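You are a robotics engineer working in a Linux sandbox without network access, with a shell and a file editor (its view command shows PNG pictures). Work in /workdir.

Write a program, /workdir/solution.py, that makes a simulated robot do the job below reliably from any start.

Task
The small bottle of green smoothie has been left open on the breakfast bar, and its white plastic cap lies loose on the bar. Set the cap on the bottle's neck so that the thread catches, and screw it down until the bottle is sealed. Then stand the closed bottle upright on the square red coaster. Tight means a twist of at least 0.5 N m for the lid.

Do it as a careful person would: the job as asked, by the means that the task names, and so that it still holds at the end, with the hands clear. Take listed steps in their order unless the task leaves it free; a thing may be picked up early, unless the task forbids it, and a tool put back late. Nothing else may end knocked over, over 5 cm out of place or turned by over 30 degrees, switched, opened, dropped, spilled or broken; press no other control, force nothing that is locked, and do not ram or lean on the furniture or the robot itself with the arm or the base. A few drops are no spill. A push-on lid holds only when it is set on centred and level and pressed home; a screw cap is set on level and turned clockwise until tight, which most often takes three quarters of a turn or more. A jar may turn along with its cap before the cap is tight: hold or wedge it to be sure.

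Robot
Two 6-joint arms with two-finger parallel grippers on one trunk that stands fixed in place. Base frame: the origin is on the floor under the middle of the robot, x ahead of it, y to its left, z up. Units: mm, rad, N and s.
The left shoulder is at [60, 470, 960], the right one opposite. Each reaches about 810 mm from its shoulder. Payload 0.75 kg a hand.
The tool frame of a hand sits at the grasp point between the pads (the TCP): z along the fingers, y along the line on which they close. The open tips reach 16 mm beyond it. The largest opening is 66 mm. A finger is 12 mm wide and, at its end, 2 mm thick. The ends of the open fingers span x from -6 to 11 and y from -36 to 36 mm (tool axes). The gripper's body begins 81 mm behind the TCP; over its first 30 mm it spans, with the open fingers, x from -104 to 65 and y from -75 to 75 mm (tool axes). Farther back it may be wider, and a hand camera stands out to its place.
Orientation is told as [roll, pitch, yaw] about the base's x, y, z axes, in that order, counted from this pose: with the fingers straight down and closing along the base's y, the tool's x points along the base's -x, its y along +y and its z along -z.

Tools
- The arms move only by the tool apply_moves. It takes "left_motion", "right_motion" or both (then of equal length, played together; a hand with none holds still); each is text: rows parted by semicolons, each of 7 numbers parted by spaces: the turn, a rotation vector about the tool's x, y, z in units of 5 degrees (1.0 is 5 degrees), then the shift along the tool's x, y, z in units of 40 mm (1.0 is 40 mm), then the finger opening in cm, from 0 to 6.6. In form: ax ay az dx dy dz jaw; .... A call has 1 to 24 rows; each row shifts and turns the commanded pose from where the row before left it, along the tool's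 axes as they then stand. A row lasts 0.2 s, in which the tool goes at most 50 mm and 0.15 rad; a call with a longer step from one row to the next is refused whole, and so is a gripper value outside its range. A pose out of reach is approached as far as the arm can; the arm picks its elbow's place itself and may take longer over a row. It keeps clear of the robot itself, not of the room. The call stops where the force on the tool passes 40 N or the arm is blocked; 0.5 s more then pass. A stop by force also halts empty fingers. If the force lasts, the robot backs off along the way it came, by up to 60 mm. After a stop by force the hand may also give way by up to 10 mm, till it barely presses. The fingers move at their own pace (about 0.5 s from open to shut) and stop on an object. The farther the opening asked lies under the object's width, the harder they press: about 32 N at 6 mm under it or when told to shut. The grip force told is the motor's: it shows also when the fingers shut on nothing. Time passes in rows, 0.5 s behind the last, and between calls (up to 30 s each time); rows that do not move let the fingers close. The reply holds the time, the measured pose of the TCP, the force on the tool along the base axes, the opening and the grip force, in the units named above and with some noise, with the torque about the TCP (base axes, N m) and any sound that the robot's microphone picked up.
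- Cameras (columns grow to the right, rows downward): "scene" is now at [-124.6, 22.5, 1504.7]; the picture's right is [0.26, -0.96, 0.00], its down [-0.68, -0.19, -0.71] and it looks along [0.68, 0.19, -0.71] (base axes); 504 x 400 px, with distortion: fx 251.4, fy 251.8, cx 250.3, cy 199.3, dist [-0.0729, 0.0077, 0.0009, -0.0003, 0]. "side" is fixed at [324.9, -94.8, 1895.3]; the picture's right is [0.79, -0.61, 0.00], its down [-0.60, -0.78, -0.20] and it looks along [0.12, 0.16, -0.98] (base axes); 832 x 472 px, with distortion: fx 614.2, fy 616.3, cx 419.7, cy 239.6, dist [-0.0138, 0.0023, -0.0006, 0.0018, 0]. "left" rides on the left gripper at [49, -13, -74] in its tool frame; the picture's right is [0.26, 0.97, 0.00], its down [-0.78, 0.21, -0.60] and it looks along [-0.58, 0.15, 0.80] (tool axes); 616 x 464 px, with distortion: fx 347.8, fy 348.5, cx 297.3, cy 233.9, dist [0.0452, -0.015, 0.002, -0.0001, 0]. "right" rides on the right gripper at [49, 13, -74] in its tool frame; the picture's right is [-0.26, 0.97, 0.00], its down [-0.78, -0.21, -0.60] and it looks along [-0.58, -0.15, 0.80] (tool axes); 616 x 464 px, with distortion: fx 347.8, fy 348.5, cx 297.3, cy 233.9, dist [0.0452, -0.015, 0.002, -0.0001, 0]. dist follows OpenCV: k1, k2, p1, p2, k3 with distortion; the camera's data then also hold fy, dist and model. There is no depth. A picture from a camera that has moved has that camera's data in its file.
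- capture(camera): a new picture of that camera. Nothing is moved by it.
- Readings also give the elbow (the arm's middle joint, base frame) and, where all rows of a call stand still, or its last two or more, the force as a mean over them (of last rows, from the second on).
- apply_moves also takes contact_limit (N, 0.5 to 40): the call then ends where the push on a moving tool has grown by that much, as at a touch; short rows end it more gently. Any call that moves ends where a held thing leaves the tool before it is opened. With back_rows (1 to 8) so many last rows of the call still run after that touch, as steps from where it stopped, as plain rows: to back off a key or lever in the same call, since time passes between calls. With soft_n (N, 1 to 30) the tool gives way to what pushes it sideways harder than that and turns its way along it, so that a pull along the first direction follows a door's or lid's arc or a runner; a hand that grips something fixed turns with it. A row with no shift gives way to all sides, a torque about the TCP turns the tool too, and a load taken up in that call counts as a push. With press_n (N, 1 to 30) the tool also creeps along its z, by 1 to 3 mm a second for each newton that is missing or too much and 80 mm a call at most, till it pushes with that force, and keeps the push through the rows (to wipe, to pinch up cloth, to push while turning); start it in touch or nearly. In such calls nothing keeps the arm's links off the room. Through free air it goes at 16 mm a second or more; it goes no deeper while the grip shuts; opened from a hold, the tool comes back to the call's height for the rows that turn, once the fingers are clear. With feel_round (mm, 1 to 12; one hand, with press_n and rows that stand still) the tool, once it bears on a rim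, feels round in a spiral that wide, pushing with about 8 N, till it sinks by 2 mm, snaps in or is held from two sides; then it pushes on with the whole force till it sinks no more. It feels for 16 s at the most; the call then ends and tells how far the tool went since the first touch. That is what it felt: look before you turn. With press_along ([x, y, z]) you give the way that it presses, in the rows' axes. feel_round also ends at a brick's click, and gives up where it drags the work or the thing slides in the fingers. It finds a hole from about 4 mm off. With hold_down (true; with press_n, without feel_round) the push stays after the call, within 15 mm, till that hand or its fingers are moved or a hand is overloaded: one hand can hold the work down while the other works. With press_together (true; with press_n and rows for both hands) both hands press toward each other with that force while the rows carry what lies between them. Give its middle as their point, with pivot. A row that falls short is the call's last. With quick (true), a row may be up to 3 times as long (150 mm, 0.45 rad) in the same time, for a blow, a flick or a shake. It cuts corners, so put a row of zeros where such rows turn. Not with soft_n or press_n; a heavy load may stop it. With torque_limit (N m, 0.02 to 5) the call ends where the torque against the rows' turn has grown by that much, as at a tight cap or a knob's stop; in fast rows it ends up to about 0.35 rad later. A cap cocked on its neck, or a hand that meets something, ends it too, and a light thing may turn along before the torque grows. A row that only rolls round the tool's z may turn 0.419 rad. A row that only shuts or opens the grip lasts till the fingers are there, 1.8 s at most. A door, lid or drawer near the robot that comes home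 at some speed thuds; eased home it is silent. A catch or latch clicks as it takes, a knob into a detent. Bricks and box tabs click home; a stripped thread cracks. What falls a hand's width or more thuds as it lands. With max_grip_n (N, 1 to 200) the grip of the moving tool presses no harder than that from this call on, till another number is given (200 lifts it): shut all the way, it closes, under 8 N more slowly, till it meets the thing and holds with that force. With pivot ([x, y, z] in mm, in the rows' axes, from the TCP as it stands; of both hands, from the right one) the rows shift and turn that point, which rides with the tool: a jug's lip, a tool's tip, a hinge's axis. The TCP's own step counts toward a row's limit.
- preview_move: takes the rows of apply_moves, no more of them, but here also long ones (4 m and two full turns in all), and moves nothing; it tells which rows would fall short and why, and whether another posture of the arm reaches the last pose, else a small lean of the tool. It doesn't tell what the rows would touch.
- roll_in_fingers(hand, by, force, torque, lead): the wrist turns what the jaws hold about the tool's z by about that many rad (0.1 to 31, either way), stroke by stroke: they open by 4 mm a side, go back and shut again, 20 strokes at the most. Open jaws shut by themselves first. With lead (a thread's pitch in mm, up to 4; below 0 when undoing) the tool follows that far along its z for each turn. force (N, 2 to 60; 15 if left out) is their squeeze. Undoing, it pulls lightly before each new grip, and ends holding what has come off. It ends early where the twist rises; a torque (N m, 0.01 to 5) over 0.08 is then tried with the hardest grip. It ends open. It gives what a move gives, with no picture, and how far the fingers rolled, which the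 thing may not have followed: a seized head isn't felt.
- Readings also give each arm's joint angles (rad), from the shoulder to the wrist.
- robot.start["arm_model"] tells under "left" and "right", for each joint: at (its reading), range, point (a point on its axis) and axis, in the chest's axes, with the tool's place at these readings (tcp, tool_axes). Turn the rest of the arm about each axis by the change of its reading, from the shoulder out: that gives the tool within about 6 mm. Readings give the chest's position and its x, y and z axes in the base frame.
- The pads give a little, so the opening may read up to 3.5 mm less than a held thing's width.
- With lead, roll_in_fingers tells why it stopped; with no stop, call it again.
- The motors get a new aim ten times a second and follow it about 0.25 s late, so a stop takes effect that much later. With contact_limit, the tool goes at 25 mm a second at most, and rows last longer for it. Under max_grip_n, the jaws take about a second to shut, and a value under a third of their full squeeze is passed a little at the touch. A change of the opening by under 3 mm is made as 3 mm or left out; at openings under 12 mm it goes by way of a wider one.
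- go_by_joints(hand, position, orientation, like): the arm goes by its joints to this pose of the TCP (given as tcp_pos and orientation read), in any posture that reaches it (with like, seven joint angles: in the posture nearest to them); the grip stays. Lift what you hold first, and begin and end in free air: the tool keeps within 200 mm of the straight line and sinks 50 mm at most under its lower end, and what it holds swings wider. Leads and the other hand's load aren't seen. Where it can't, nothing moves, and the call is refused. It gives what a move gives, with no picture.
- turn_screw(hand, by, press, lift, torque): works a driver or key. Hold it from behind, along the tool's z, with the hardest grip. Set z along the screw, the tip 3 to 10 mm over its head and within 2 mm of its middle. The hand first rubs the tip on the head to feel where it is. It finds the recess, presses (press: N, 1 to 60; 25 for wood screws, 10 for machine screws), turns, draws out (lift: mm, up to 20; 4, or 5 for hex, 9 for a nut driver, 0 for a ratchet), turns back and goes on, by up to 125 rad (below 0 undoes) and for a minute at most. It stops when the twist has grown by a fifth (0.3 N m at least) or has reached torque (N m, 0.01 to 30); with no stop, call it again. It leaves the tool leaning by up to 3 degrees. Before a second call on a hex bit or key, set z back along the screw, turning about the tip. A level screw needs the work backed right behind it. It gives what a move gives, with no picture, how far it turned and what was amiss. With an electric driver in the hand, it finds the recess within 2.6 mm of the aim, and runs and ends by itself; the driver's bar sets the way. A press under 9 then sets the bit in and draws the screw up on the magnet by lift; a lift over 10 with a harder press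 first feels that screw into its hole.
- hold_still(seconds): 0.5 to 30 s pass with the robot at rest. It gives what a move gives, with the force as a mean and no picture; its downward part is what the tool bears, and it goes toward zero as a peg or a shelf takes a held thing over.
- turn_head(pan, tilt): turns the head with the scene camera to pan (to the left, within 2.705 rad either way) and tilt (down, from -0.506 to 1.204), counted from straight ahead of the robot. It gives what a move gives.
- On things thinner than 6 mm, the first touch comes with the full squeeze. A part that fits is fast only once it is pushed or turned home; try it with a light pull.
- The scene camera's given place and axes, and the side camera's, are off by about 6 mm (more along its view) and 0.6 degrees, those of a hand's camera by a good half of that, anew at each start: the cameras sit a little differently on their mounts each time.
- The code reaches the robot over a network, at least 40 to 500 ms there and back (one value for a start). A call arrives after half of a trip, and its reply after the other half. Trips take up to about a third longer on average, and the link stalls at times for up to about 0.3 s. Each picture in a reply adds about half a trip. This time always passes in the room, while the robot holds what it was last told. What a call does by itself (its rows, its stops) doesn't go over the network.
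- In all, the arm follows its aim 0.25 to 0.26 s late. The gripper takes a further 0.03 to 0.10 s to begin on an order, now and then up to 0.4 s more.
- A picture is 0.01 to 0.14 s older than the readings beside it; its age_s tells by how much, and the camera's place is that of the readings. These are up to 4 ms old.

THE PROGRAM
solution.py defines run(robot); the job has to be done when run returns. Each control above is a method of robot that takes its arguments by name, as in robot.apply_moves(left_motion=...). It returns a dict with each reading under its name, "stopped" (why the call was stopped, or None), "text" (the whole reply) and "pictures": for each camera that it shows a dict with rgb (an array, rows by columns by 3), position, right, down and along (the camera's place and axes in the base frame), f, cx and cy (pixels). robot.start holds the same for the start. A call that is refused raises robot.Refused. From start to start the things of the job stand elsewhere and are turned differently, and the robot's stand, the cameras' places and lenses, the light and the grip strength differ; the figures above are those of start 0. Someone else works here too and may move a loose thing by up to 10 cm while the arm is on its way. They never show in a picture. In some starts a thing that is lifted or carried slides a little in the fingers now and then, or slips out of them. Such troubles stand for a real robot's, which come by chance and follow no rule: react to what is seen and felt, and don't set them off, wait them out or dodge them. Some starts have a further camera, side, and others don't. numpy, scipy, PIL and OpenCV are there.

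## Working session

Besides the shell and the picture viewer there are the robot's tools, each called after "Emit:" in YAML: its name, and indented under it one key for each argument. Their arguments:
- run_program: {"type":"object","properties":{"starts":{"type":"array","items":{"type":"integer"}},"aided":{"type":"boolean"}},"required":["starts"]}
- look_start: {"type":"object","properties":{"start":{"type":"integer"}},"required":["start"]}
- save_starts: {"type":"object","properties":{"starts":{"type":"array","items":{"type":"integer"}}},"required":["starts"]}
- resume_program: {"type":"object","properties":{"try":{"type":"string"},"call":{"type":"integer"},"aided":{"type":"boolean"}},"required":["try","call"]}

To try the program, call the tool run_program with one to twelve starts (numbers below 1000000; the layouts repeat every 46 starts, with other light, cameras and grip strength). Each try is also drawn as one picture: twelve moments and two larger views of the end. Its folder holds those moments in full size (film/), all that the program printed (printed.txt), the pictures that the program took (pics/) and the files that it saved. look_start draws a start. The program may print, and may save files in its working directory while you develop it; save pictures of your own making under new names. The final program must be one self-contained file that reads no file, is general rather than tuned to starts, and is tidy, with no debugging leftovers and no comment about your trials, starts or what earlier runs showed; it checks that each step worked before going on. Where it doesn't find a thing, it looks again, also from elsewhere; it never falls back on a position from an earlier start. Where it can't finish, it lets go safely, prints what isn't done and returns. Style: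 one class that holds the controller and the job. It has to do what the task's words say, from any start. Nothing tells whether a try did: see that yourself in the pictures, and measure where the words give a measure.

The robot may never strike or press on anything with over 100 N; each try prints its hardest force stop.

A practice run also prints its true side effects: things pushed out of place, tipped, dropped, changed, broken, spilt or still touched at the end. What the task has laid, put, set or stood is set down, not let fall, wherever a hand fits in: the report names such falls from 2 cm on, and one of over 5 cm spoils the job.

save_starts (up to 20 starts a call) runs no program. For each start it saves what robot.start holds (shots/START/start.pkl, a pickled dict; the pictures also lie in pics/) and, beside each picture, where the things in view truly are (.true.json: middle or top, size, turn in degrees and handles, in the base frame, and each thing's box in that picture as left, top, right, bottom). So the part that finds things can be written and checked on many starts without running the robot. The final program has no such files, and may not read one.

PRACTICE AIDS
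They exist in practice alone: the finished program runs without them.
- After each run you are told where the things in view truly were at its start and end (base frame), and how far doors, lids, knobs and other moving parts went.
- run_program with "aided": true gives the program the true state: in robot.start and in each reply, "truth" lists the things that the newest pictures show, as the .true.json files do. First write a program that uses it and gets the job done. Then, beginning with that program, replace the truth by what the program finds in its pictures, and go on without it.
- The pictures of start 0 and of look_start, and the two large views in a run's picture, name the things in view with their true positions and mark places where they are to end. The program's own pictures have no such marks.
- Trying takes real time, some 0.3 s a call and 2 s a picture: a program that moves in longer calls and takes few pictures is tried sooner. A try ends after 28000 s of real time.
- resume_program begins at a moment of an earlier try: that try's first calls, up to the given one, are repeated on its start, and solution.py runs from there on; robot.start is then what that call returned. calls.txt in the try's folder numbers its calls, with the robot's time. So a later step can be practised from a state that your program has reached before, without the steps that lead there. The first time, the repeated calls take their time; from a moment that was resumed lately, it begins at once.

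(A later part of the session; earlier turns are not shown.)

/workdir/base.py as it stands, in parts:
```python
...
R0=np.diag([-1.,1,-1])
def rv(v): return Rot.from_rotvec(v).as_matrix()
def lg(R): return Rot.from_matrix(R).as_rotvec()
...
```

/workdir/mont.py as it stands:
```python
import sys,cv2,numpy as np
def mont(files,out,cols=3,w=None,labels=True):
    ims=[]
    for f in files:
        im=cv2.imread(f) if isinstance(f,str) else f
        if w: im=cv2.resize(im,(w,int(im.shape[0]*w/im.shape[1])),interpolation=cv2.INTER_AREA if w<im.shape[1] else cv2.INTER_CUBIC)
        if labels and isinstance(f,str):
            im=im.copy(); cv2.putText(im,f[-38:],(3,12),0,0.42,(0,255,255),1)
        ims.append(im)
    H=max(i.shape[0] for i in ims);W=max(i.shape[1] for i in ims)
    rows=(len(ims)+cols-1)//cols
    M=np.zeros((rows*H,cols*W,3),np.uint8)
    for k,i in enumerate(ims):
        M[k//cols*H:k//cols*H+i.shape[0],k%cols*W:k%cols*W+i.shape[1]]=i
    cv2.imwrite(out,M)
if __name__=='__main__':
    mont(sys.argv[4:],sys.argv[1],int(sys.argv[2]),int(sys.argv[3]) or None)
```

View /workdir/tmp/m.png

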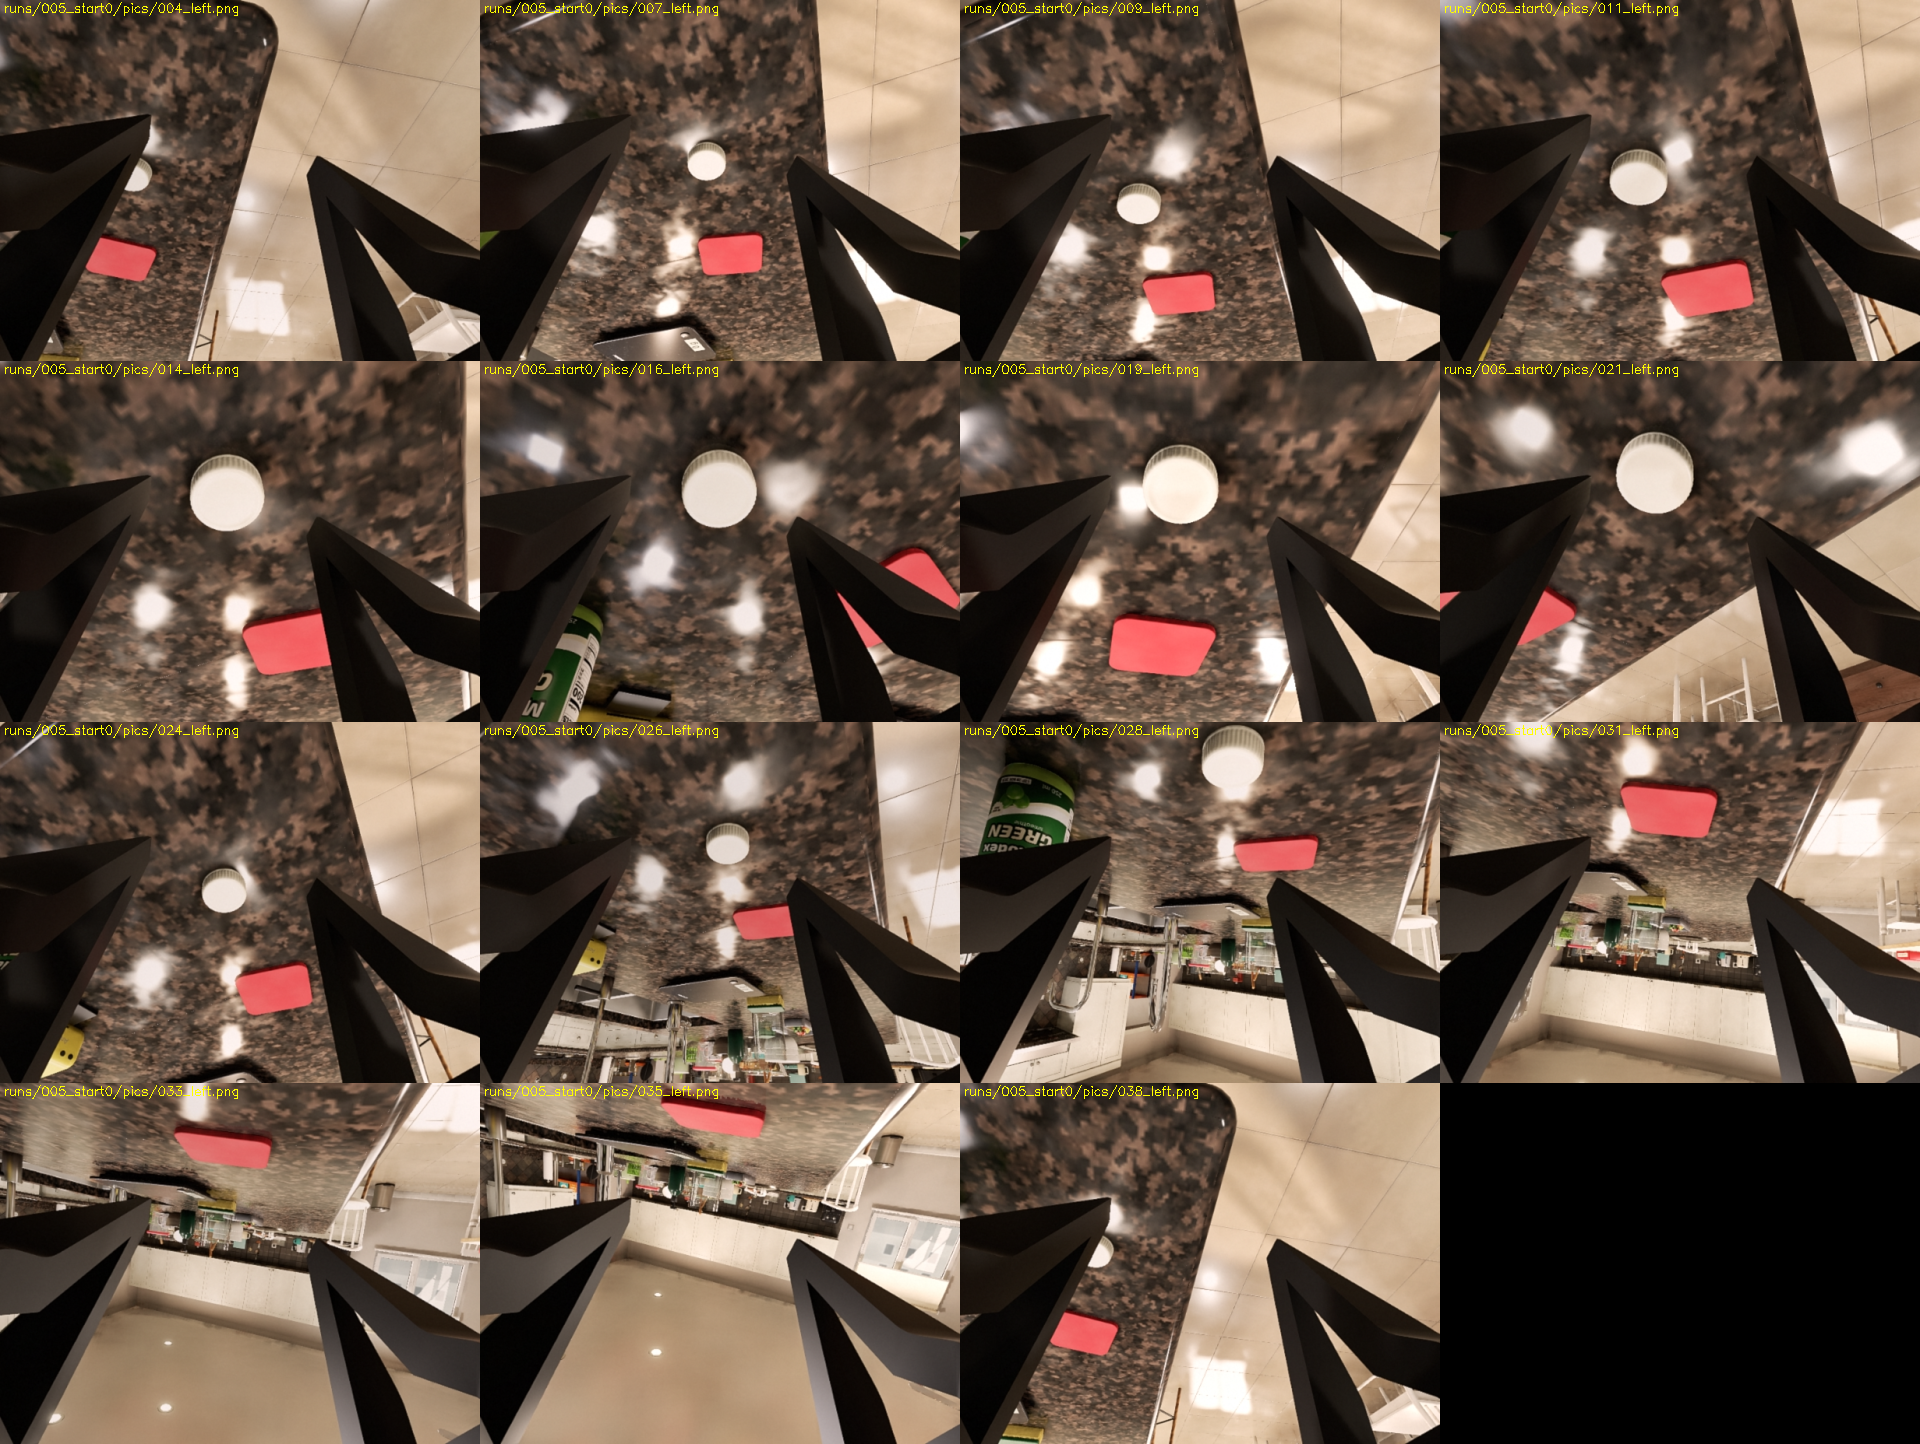

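View /workdir/runs/005_start0/film.png

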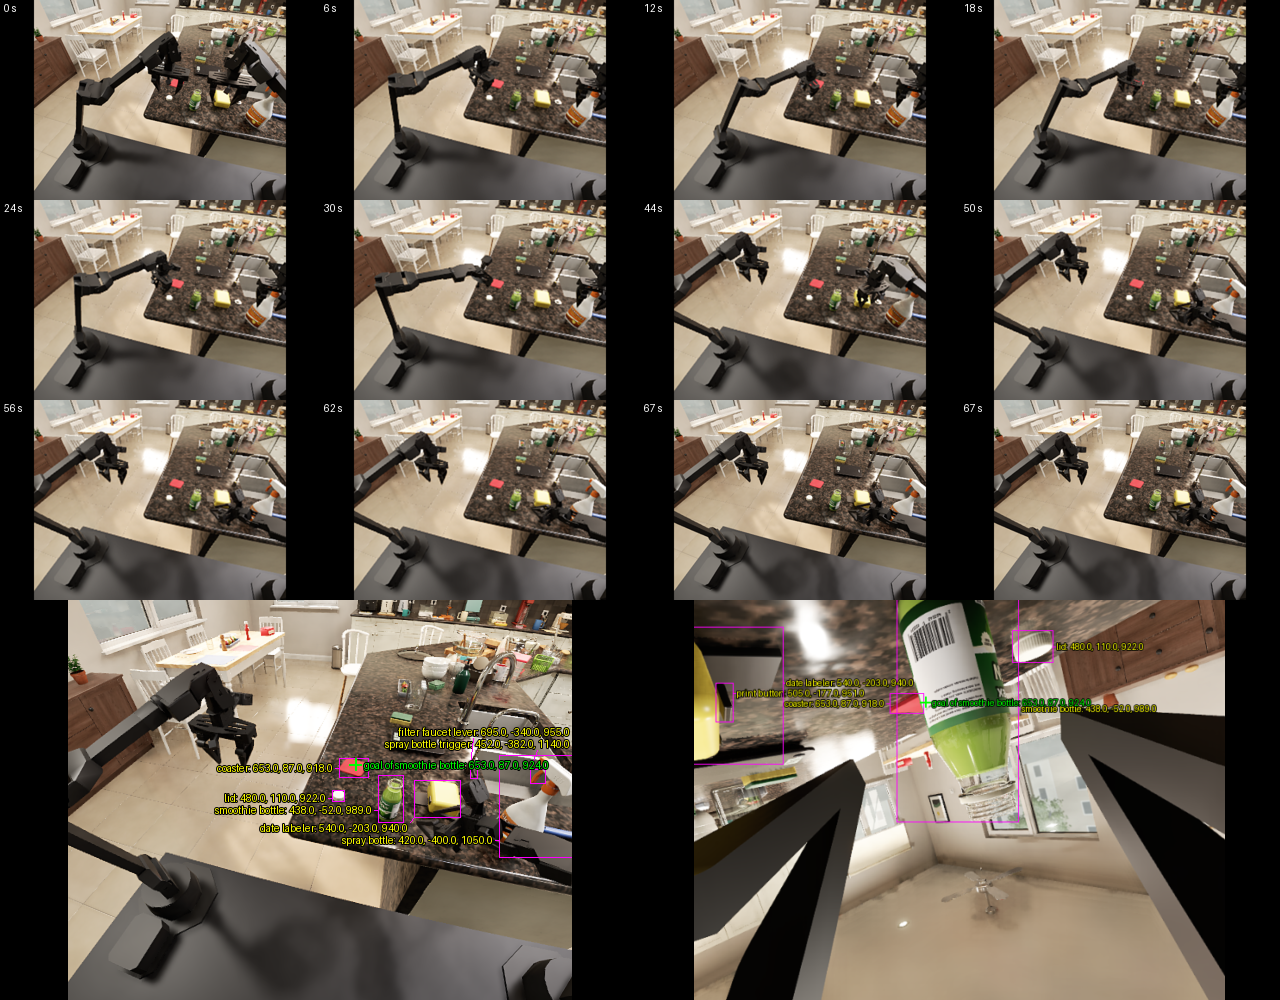

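```bash
cd /workdir; P=runs/005_start0/pics; python3 mont.py tmp/m.png 3 0 $P/0{41,44,46,48,51,55,60,64,69}_right.png
```

```text
(no output)
```

View /workdir/tmp/m.png

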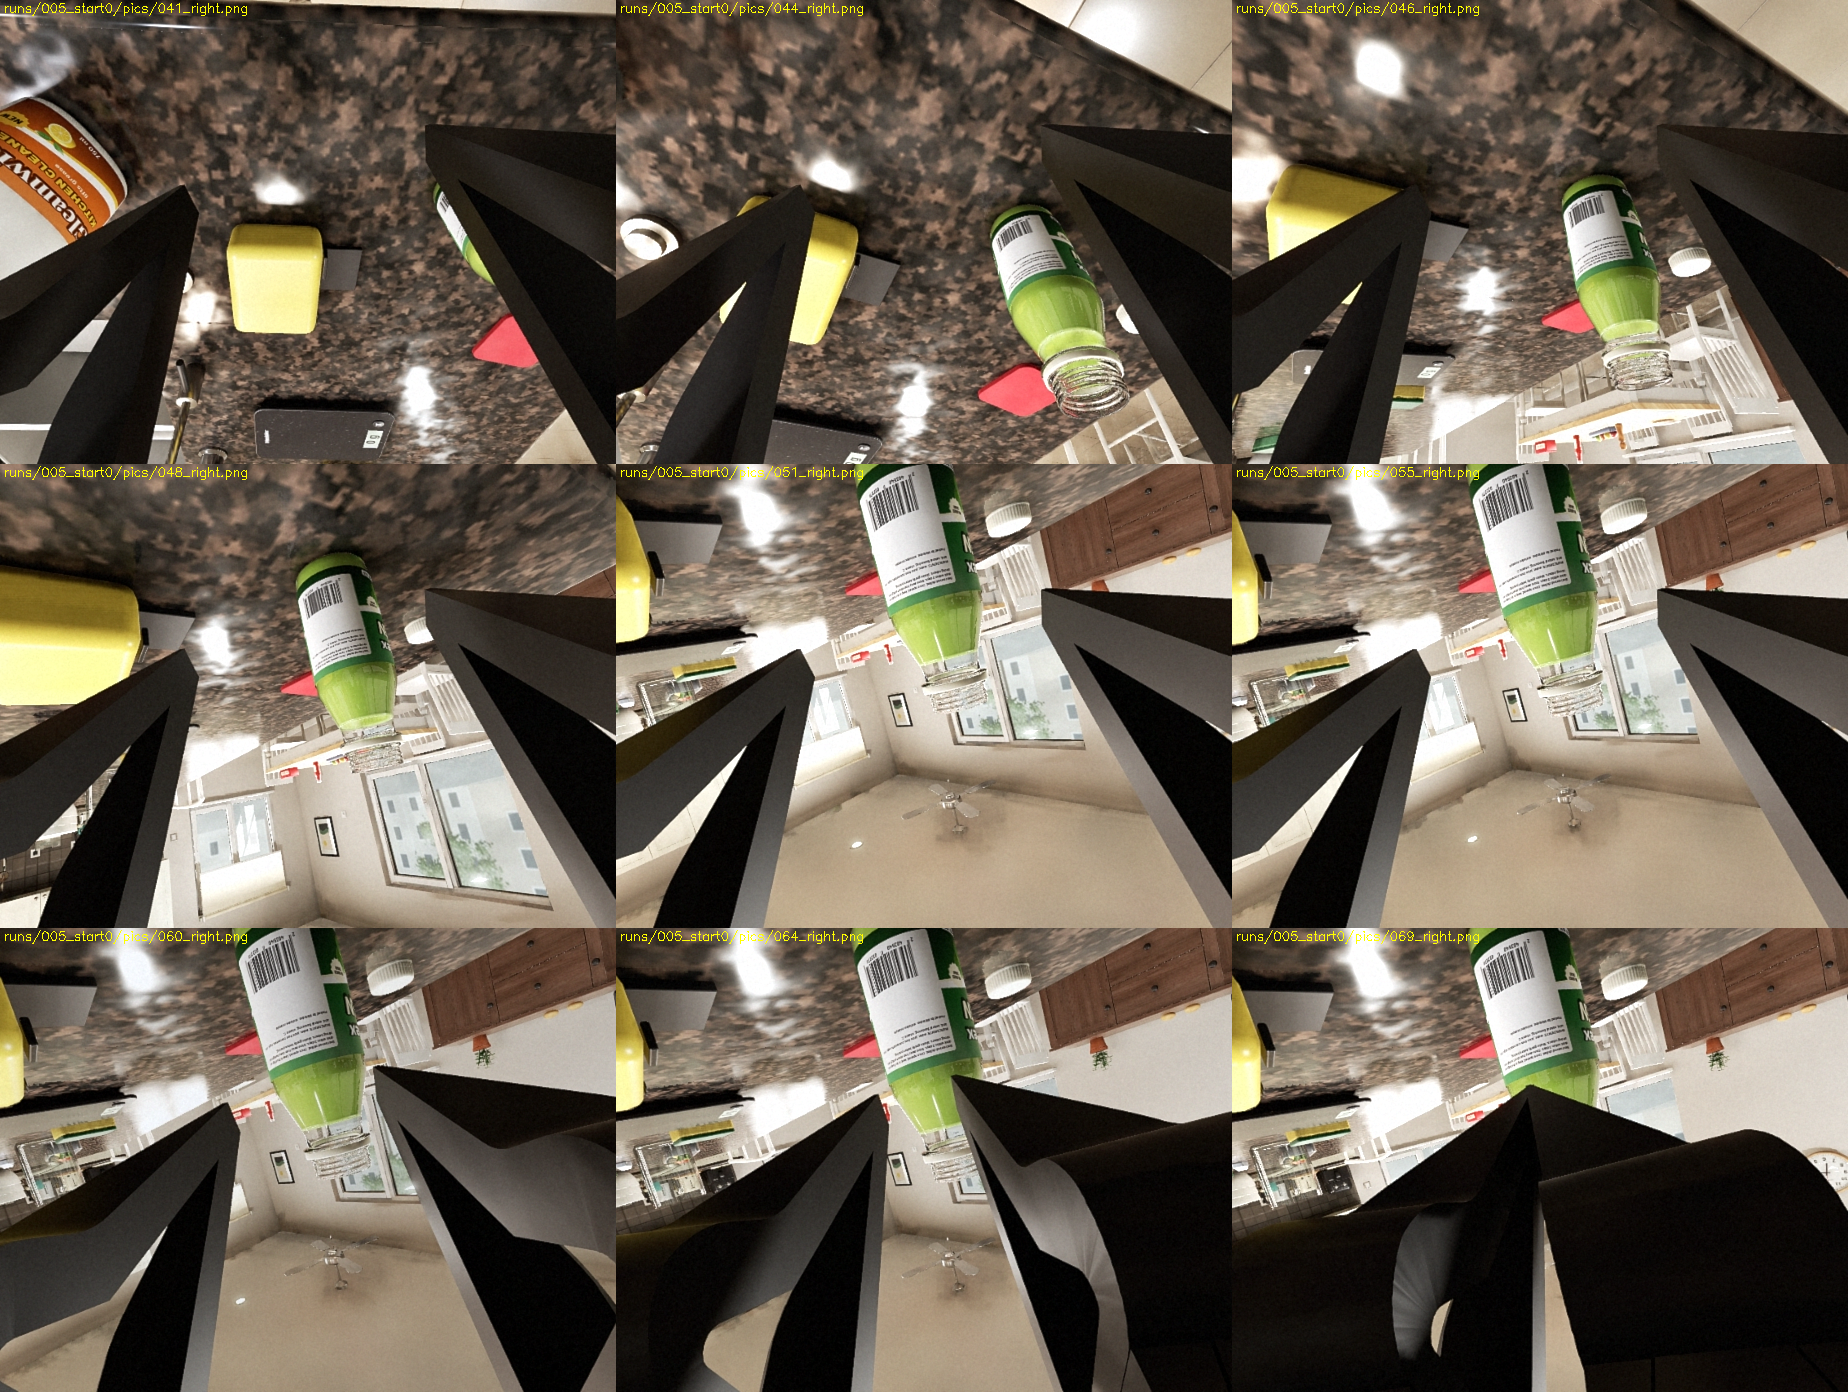

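```bash
cd /workdir; cat > ana.py <<'E'
import numpy as np,cv2,pickle,sys,itertools,json
from scipy.spatial.transform import Rotation as Rot
from scipy.optimize import least_squares
from base import *
np.set_printoptions(precision=2,suppress=True,linewidth=170)
Z=915.
class Cam:
    def __init__(s,pic):
        s.rgb=pic['rgb']; s.K=np.array([[pic['f'],0,pic['cx']],[0,pic.get('fy',pic['f']),pic['cy']],[0,0,1]]); s.d=np.array(pic.get('dist',[0]*5),float)
        R=np.array([pic['right'],pic['down'],pic['along']],float).T; u,_,v=np.linalg.svd(R); s.R=u@v; s.p=np.array(pic['position'],float)
    def proj(s,P):
        X=(np.asarray(P,float)-s.p)@s.R; z=np.maximum(X[...,2],1e-3); x=X[...,0]/z;y=X[...,1]/z; r=np.minimum(x*x+y*y,2.5); k1,k2,p1,p2,k3=s.d
        g=1+r*(k1+r*(k2+r*k3)); xd=x*g+2*p1*x*y+p2*(r+2*x*x); yd=y*g+p1*(r+2*y*y)+2*p2*x*y
        return np.stack([xd*s.K[0,0]+s.K[0,2],yd*s.K[1,1]+s.K[1,2]],-1)
    def norm(s,uv):
        n=cv2.undistortPoints(np.asarray(uv,float).reshape(-1,1,2),s.K,s.d).reshape(-1,2); return np.c_[n,np.ones(len(n))]
    def hit(s,uv,z=Z):
        d=s.norm(uv)@s.R.T; return s.p+d*((z-s.p[2])/d[:,2])[:,None]
def ortho(c,x0=250,y0=-450,n=(650,850),res=1.0):
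    X,Y=np.meshgrid(x0+res*np.arange(n[0]),y0+res*np.arange(n[1]),indexing='xy')
    P=np.stack([X,Y,np.full_like(X,Z)],-1); uv=c.proj(P).astype(np.float32)
    im=cv2.remap(c.rgb,uv[...,0],uv[...,1],cv2.INTER_LINEAR)
    d=np.linalg.norm(P-c.p,axis=-1); ok=(uv[...,0]>1)&(uv[...,1]>1)&(uv[...,0]<c.rgb.shape[1]-2)&(uv[...,1]<c.rgb.shape[0]-2)&((c.p[2]-Z)/d>0.25)
    return im,ok,uv
def feats(c):
    im,ok,uv=ortho(c)
    g=np.log(im[...,0].astype(np.float32)+8); g=cv2.GaussianBlur(g,(0,0),1.0)
    h=g-cv2.GaussianBlur(g,(0,0),10); h=h/np.sqrt(cv2.GaussianBlur(h*h,(0,0),12)+0.004)
    u8=np.clip(128+55*h,0,255).astype(np.uint8)
    k,d=cv2.SIFT_create(contrastThreshold=0.03).detectAndCompute(u8,cv2.erode(ok.astype(np.uint8),np.ones((15,15))))
    if d is None: return None
    pt=np.array([q.pt for q in k]); P=np.c_[pt+[250,-450],np.full(len(pt),Z)]
    return P,c.norm(c.proj(P)),d
def match(a,b):
    m=cv2.BFMatcher().knnMatch(a[2],b[2],k=2)
    ij=np.array([(x.queryIdx,x.trainIdx) for x,y in m if x.distance<0.8*y.distance and np.linalg.norm(a[0][x.queryIdx]-b[0][x.trainIdx])<90])
    if len(ij)<12: return []
    H,inl=cv2.findHomography(a[0][ij[:,0],:2],b[0][ij[:,1],:2],cv2.RANSAC,1.5)
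    return ij[inl.ravel()>0] if H is not None and inl.sum()>=14 else []
def solve(log,truth):
    E=[e for e in log if e['cam']!='scene' and e['tag']!='jaw']
    C=[Cam(e['pic']) for e in E]; F=[feats(c) for c in C]; M=[]
    for i,j in itertools.combinations(range(len(C)),2):
        if F[i] is None or F[j] is None or len(F[i][0])<20 or len(F[j][0])<20 or E[i]['cam']==E[j]['cam']=='side': continue
        ij=match(F[i],F[j])
        if len(ij): ij=ij[:: max(1,len(ij)//60)]; M.append((i,j,F[i][1][ij[:,0]],F[j][1][ij[:,1]]))
    cnt=np.zeros(len(C),int)
    for i,j,a,b in M: cnt[i]+=len(a);cnt[j]+=len(a)
    def hit(x,i,n):
        d=n@(rv(x[i,:3]/100)@C[i].R).T; p=C[i].p+x[i,3:]; return (p+d*((Z-p[2])/d[:,2])[:,None])[:,:2]
    def res(x):
        x=x.reshape(-1,6); r=[(hit(x,i,a)-hit(x,j,b)).ravel()/0.5 for i,j,a,b in M]
        for i,e in enumerate(E): r.append(x[i]/([1,1,1,6,6,6] if e['cam']=='side' else [50,50,50,100,100,100]))
        for P,uv in truth: # side picture 0
            d=C[0].norm([uv])@(rv(x[0,:3]/100)@C[0].R).T; p=C[0].p+x[0,3:]; r.append(((p+d*((P[2]-p[2])/d[:,2])[:,None])[0,:2]-P[:2])/0.01)
        return np.concatenate(r)
    x=least_squares(res,np.zeros(6*len(C)),loss='soft_l1',f_scale=2).x.reshape(-1,6)
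    print('rms',np.median(np.abs(res(x.ravel())))*0.5)
    for i,(e,c) in enumerate(zip(E,C)):
        dR=rv(x[i,:3]/100); e['n']=cnt[i]; e['Rc']=dR@c.R; e['pc']=c.p+x[i,3:]
        if e['cam']=='side': print('side',x[i]); continue
        h=e['cam']; p=np.array(e['read'][h+'_tcp_pos']); R=Rot.from_euler('xyz',e['read'][h+'_orientation']).as_matrix()@R0
        pt=e['pc']+dR@(p-c.p); e['pt']=pt; e['Rt']=dR@R; e['p']=p;e['R']=R
        print(h,cnt[i],'dp',pt-p,'dw',np.degrees(x[i,:3]/100),'tool dp',R.T@(pt-p),'dw',R.T@np.degrees(x[i,:3]/100),'q',np.delete(e['read'][h+'_joint angles'],2))
    return E
def sidetruth(e):
    c=Cam(e['pic']); out=[]; im=c.rgb.astype(int)
    for t in e['truth']['things'] if isinstance(e['truth'],dict) else e['truth']:
        if t['name'] in('lid','coaster'):
            P=np.array(t['centre'],float); P[2]=t['foot_top_z'][1]-(2 if t['name']=='lid' else 0); uv=c.proj(P)
            m=(im.min(2)>150) if t['name']=='lid' else (im[...,0]>1.6*im[...,1])&(im[...,0]>140)
            n,lab,st,ce=cv2.connectedComponentsWithStats(m.astype(np.uint8)); k=min([k for k in range(1,n) if st[k,4]>100],key=lambda k:np.linalg.norm(ce[k]-uv)); out.append((P,ce[k]))
    return out
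if __name__=='__main__':
    log=pickle.load(open(sys.argv[1]+'/log.pkl','rb'))
    E=solve(log,sidetruth(log[0])); pickle.dump(E,open(sys.argv[1]+'/E.pkl','wb'))
E
time python3 ana.py runs/005_start0
```

```text
rms 0.1902793731171144
side [-0.28  0.11 -0.34 -2.25  4.39 -1.09]
left 1421 dp [-3.99 -3.75  3.38] dw [ 1.07 -3.26 -4.26] tool dp [ 4.06 -3.71 -3.34] dw [-1.13 -3.3   4.22] q [0.78 0.11 1.33 0.01 1.73 0.78]
left 1376 dp [-4.75 -1.31  3.33] dw [ 1.05 -3.33 -4.11] tool dp [ 3.46 -3.52 -3.32] dw [-2.54 -2.33  4.14] q [0.78 0.34 1.03 0.01 1.76 0.26]
left 1491 dp [-3.93 -0.2   3.12] dw [ 1.29 -3.25 -4.67] tool dp [ 3.38 -2.14 -3.04] dw [-2.83 -2.16  4.62] q [0.7  0.23 1.34 0.01 1.6  0.18]
left 1349 dp [-4.39  0.28  3.46] dw [ 1.37 -3.26 -4.7 ] tool dp [ 3.55 -2.63 -3.44] dw [-3.13 -1.59  4.72] q [ 0.68  0.46  1.12  0.01  1.56 -0.01]
left 1424 dp [-5.14 -0.66  3.36] dw [ 1.31 -3.27 -4.46] tool dp [ 3.5  -3.84 -3.34] dw [-3.08 -1.63  4.49] q [0.7  0.68 0.81 0.01 1.65 0.01]
left 1339 dp [-3.01  1.84  3.35] dw [ 1.23 -3.27 -4.42] tool dp [ 2.74 -2.21 -3.35] dw [-3.46  0.05  4.44] q [ 0.7   0.7   0.78  0.01  1.67 -0.51]
left 1335 dp [-5.83 -3.76  3.28] dw [ 1.37 -3.23 -4.4 ] tool dp [ 5.08 -4.75 -3.24] dw [-1.93 -2.91  4.42] q [0.7  0.7  0.77 0.01 1.67 0.53]
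left 1153 dp [-4.26 -7.98  3.34] dw [ 1.36 -3.15 -4.36] tool dp [ 7.68 -4.83 -3.27] dw [ 0.35 -3.39  4.38] q [0.7  0.7  0.76 0.01 1.68 1.22]
left 1358 dp [-4.59 -0.2   3.32] dw [ 1.17 -3.26 -4.36] tool dp [ 3.47 -3.08 -3.25] dw [-3.05 -1.77  4.31] q [0.73 0.4  1.06 0.   1.71 0.04]
left 1431 dp [-5.62  0.44  3.15] dw [ 1.95 -4.14 -4.61] tool dp [ 3.33 -3.27 -4.47] dw [-2.4  -1.92  5.72] q [ 0.78  0.08  1.53 -0.03  1.2   0.09]
left 1399 dp [-9.62 -1.46  2.35] dw [ 2.69 -4.75 -4.59] tool dp [ 3.53 -7.31 -5.86] dw [-1.06 -1.89  6.8 ] q [ 0.76  0.05  1.76 -0.06  0.65  0.09]
left 1372 dp [-10.75  -5.75   3.52] dw [ 3.41 -3.95 -4.76] tool dp [ 3.99 -9.12 -7.87] dw [-0.39 -2.5   6.6 ] q [ 0.71  0.21  1.51 -0.33  0.77  0.52]
left 923 dp [-17.3  -11.7   -1.32] dw [ 4.12 -2.62 -5.69] tool dp [  7.48 -16.79 -10.  ] dw [ 2.44 -1.11  7.  ] q [ 0.73  0.08  1.98 -1.33  0.35  1.52]
left 191 dp [-20.96 -13.2   -6.65] dw [ 5.16 -1.48 -4.67] tool dp [ 11.58 -19.5  -11.97] dw [2.61 0.45 6.6 ] q [ 0.74  0.1   2.1  -2.17  0.45  2.37]
left 1420 dp [-4.09 -3.43  3.4 ] dw [ 1.11 -3.31 -4.22] tool dp [ 4.09 -3.46 -3.39] dw [-1.1  -3.27  4.25] q [0.78 0.07 1.34 0.01 1.72 0.78]
right 1658 dp [ 4.1  -2.28 -3.44] dw [-0.81 -0.08 -3.14] tool dp [-3.09 -3.56  3.4 ] dw [0.78 0.18 3.14] q [0.78 0.1  1.21 0.01 1.84 0.43]
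right 1678 dp [ 4.4  -1.17 -3.57] dw [-0.69 -0.12 -3.04] tool dp [-2.6  -3.73  3.58] dw [0.65 0.33 3.04] q [0.78 0.17 1.27 0.01 1.69 0.09]
right 1372 dp [ 4.79 -0.33 -3.32] dw [ 0.05  0.52 -2.8 ] tool dp [-1.94 -3.63  4.14] dw [0.52 0.31 2.78] q [ 0.82 -0.09  1.73 -0.01  1.17  0.04]
right 1058 dp [ 5.3   0.83 -2.82] dw [ 0.74  1.13 -2.25] tool dp [-1.59 -3.18  4.91] dw [0.39 0.26 2.58] q [ 0.85 -0.24  2.03 -0.07  0.67  0.11]
right 834 dp [ 3.33  3.43 -1.89] dw [ 1.2   1.74 -1.4 ] tool dp [-0.72 -0.12  5.09] dw [0.19 0.3  2.51] q [ 0.84 -0.24  2.26 -0.23  0.07  0.23]
right 791 dp [ 2.87  3.87 -2.2 ] dw [ 1.19  1.75 -1.44] tool dp [-0.37  0.5   5.26] dw [0.26 0.3  2.52] q [ 0.84 -0.23  2.27 -0.27  0.03  0.28]
right 763 dp [ 2.94  3.54 -2.18] dw [ 1.18  1.75 -1.4 ] tool dp [-0.29  0.23  5.08] dw [0.23 0.31 2.51] q [ 0.84 -0.22  2.27 -0.27  0.03  0.28]
side [-0.22  0.19 -0.32 -1.49  3.7  -1.02]
real	1m44.668s
user	1m44.398s
sys	0m2.790s
```

```bash
cd /workdir; cat > fit.py <<'E'
import numpy as np,pickle,sys
from base import *
from scipy.optimize import least_squares
np.set_printoptions(precision=2,suppress=True,linewidth=190)
E=pickle.load(open(sys.argv[1]+'/E.pkl','rb')); st=pickle.load(open(f'shots/{sys.argv[2]}/start.pkl','rb'))
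idx=[0,1,3,4,5,6]
def chain(h,q):
    m=st['arm_model'][h]; R=np.eye(3); t=np.array([0,0,960.]); A=[];P=[]
    for k,j in enumerate(idx):
        a=np.array(m['axis'][j]); a/=np.linalg.norm(a); p=np.array(m['point'][j])
        A.append(R@a);P.append(R@p+t); r=rv(a*(q[k]-m['at'][j])); t=t+R@(p-r@p); R=R@r
    return np.array(A),np.array(P),R@m['tcp']+t,R@np.array(m['tool_axes']).T
for h in('left','right'):
    D=[e for e in E if e['cam']==h and e['n']>100]
    Q=[np.array(e['read'][h+'_joint angles'])[idx] for e in D]
    CH=[chain(h,q) for q in Q]
    print(h,'fk vs read',np.abs([c[2]-e['p'] for c,e in zip(CH,D)]).max(0),np.degrees(np.abs([lg(c[3]@e['R'].T) for c,e in zip(CH,D)])).max(0))
    Y=np.array([np.r_[e['pt']-e['p'],np.degrees(lg(e['Rt']@e['R'].T))] for e in D])
    def cols(c,e,q,kinds):
        A,P,p,R=c; J=[np.r_[np.cross(A[k],p-P[k])*np.pi/180,A[k]] for k in range(6)]; out=[]
        if 'off' in kinds: out+=J
        if 'toolp' in kinds: out+=[np.r_[R[:,k],0,0,0] for k in range(3)]
        if 'toolr' in kinds: out+=[np.r_[0,0,0,R[:,k]] for k in range(3)]
        if 'basep' in kinds: out+=[np.r_[np.eye(3)[k],0,0,0] for k in range(3)]
        if 'baser' in kinds: out+=[np.r_[np.cross(np.eye(3)[k],p-P[1])*np.pi/180,np.eye(3)[k]] for k in range(3)]
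        if 'worldr' in kinds: out+=[np.r_[0,0,0,np.eye(3)[k]] for k in range(3)]
        if 'sag' in kinds:
            com=[(P[1]+P[2])/2,(P[2]+P[4])/2,P[4]*.6+p*.4]; ms=[0.8,0.9,0.9]
            for k,first in((1,0),(2,1),(3,2),(4,2)): out.append(J[k]*sum(ms[i]*A[k]@np.cross(com[i]-P[k],[0,0,-9.8e-3]) for i in range(first,3)))
        if 'gain' in kinds: out+=[J[k]*(q[k]-Q[0][k]) for k in range(6)]
        return np.array(out).T
    W=np.array([1,1,1,4,4,4.])
    for kinds in(['off'],['toolp','toolr'],['off','toolp'],['off','toolp','toolr'],['off','toolp','toolr','basep'],['off','toolp','toolr','sag'],['off','toolp','toolr','sag','basep'],['off','toolp','toolr','basep','baser'],['off','toolp','toolr','basep','baser','sag'],['off','toolp','toolr','basep','baser','sag','gain']):
        A=np.array([cols(c,e,q,kinds) for c,e,q in zip(CH,D,Q)]); n=A.shape[2]
        x=np.linalg.lstsq(np.r_[(A*W[:,None]).reshape(-1,n),0.05*np.eye(n)],np.r_[(Y*W).ravel(),np.zeros(n)],rcond=None)[0]
        r=Y-A@x; print(kinds,'rms',np.sqrt((r**2).mean(0)),'\n     ',x)
E
python3 fit.py runs/005_start0 0
```

```text
left fk vs read [0.57 0.37 0.81] [0.1  0.16 0.11]
['off'] rms [0.9  2.84 2.25 0.14 0.33 0.36] 
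      [ 1.71 -1.7   2.21 -3.03 -1.93 -3.02]
['toolp', 'toolr'] rms [4.72 3.64 1.84 1.11 1.19 1.78] 
      [ 4.73 -6.01 -4.88 -1.38 -1.95  5.11]
['off', 'toolp'] rms [0.74 0.77 0.7  0.05 0.17 0.23] 
      [ 1.31 -0.54  0.82 -3.06 -1.78 -3.38  6.74 -2.23 -3.67]
['off', 'toolp', 'toolr'] rms [0.61 0.56 0.69 0.12 0.07 0.1 ] 
      [ 1.31 -0.48  0.87 -2.84 -1.75 -1.71  6.19 -1.78 -4.36 -0.26 -0.32  1.7 ]
['off', 'toolp', 'toolr', 'basep'] rms [0.34 0.23 0.14 0.05 0.03 0.08] 
      [ 0.99  0.04  0.09 -2.92 -1.71 -1.86  5.91 -1.22 -5.44 -0.18 -0.09  1.85 -4.67 -0.58 -1.27]
['off', 'toolp', 'toolr', 'sag'] rms [0.55 0.59 0.25 0.11 0.08 0.1 ] 
      [ 1.27 -0.88  1.   -2.79 -1.85 -1.72  6.4  -1.91 -4.43 -0.31 -0.25  1.71  0.05 -0.01 -0.78 -0.24]
['off', 'toolp', 'toolr', 'sag', 'basep'] rms [0.36 0.23 0.15 0.03 0.04 0.06] 
      [ 0.96 -0.02  0.2  -2.95 -1.71 -1.87  5.95 -1.25 -5.44 -0.15 -0.08  1.86 -4.69 -0.96 -1.29  0.   -0.01  0.41 -0.17]
['off', 'toolp', 'toolr', 'basep', 'baser'] rms [0.36 0.21 0.14 0.04 0.03 0.08] 
      [ 0.51  0.    0.07 -2.86 -1.72 -1.84  5.91 -1.23 -5.5  -0.16 -0.08  1.83 -4.38 -0.14 -1.26  0.1  -0.02 -0.51]
['off', 'toolp', 'toolr', 'basep', 'baser', 'sag'] rms [0.36 0.22 0.15 0.03 0.04 0.06] 
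      [ 0.49 -0.1   0.18 -2.92 -1.72 -1.86  5.95 -1.25 -5.48 -0.14 -0.08  1.85 -4.51 -0.66 -1.28  0.1   0.04 -0.49  0.   -0.01  0.36 -0.16]
['off', 'toolp', 'toolr', 'basep', 'baser', 'sag', 'gain'] rms [0.3  0.22 0.15 0.04 0.03 0.06] 
      [ 0.5  -1.22  1.08 -2.9  -1.8  -1.85  6.09 -1.28 -5.76 -0.14 -0.08  1.84 -4.08 -0.64 -1.3   0.1   0.   -0.5   0.19 -0.21 -0.32 -0.12 -0.01 -1.06 -0.11 -0.08 -0.06  0.02]
right fk vs read [0.26 0.23 0.34] [0.06 0.09 0.11]
['off'] rms [0.57 1.59 0.55 0.12 0.04 0.13] 
      [-0.11  0.94 -0.67 -0.69  0.14  3.02]
['toolp', 'toolr'] rms [1.63 1.18 0.99 0.14 0.1  0.28] 
      [-1.51 -1.92  4.49  0.43  0.29  2.73]
['off', 'toolp'] rms [0.77 0.77 0.32 0.06 0.06 0.15] 
      [ 0.04  0.49 -0.42 -0.71  0.29  3.14 -0.88 -0.95  2.72]
['off', 'toolp', 'toolr'] rms [0.77 0.79 0.33 0.06 0.08 0.12] 
      [ 0.1   0.5  -0.42 -0.68  0.27  1.59 -0.87 -1.49  2.63  0.08  0.    1.58]
['off', 'toolp', 'toolr', 'basep'] rms [0.72 0.77 0.26 0.07 0.08 0.12] 
      [ 0.17 -0.6   0.25 -0.71  0.42  1.62 -2.05 -0.68  2.78  0.11  0.29  1.61  3.28  1.99 -3.69]
['off', 'toolp', 'toolr', 'sag'] rms [0.58 0.8  0.28 0.07 0.05 0.12] 
      [ 0.01  1.07  0.34 -0.61  0.16  1.53 -1.9  -1.03  2.5   0.13  0.1   1.53 -0.15 -0.11  0.37 -0.64]
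['off', 'toolp', 'toolr', 'sag', 'basep'] rms [0.58 0.79 0.24 0.08 0.05 0.11] 
      [ 0.04  1.65 -0.89 -0.62  0.35  1.55 -1.92 -0.9   1.52  0.13  0.17  1.54 -1.29 -1.84 -1.67 -0.17  0.03 -0.44 -0.79]
['off', 'toolp', 'toolr', 'basep', 'baser'] rms [0.22 0.22 0.11 0.01 0.02 0.04] 
      [-0.23 -5.26  0.51 -1.24 -0.    1.2  -0.54 -2.94  3.25  0.38 -0.11  1.19 -3.67  8.43  2.17 -2.97  4.41 -0.23]
['off', 'toolp', 'toolr', 'basep', 'baser', 'sag'] rms [0.18 0.14 0.1  0.01 0.02 0.03] 
      [-0.23 -6.41  0.47 -1.29  0.17  1.2  -0.97 -2.59  3.17  0.38 -0.17  1.2  -3.43  8.66  1.21 -3.62  5.13 -0.23  0.01  0.   -4.89  0.1 ]
['off', 'toolp', 'toolr', 'basep', 'baser', 'sag', 'gain'] rms [0.15 0.11 0.1  0.01 0.01 0.03] 
      [-0.24 -4.83  0.26 -1.41  0.45  1.15 -1.7  -1.8   4.07  0.24 -0.19  1.14 -4.11  8.13  1.13 -3.06  4.57 -0.24 -0.11 -0.02 -2.49  0.29 -1.65  1.02  0.33 -0.52  0.21 -0.22]
```

```bash
cd /workdir; cat > prof.py <<'E'
from ana import *
E=pickle.load(open('runs/005_start0/E.pkl','rb'))
ims=[]
for e in [e for e in E if e['cam']=='right'][2:6]:
    c=Cam(e['pic']); c.p=e['pc']; c.R=e['Rc']
    B=np.array([438.,-52,915]); u=B-c.p; u[2]=0; D=np.linalg.norm(u); u/=D; v=np.array([u[1],-u[0],0]); print(c.p,D)
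    s=5; X,Zs=np.meshgrid(np.arange(-40,40,1/s),np.arange(165,-15,-1/s))
    # tangent points of circles of radius |X|
    a=np.abs(X)/D; P=B+(X*np.sqrt(1-a*a))[...,None]*v-(np.abs(X)*a)[...,None]*u+Zs[...,None]*[0,0,1]
    uv=c.proj(P).astype(np.float32); im=cv2.remap(c.rgb,uv[...,0],uv[...,1],cv2.INTER_CUBIC)[...,::-1].copy()
    for z in range(0,165,10):
        y=int((165-z)*s); cv2.line(im,(0,y),(25,y),(0,255,255),1); cv2.line(im,(195,y),(205,y),(0,0,255),1); cv2.putText(im,str(z),(0,y-2),0,0.45,(0,0,255),1)
    for x in(-28,-20,-16,0,16,20,28):
        for y in range(0,900,25): cv2.circle(im,(int((x+40)*s),y),1,(255,0,255),-1)
    ims.append(im)
cv2.imwrite('tmp/m.png',np.hstack(ims))
E
python3 prof.py
```

```text
[ 276.23 -216.4  1105.88] 230.6424670140008
[ 266.64 -216.49 1070.73] 237.5296624350972
[ 281.05 -200.85 1030.01] 216.3106620642297
[ 282.92 -198.75 1026.61] 213.50546176598826
```

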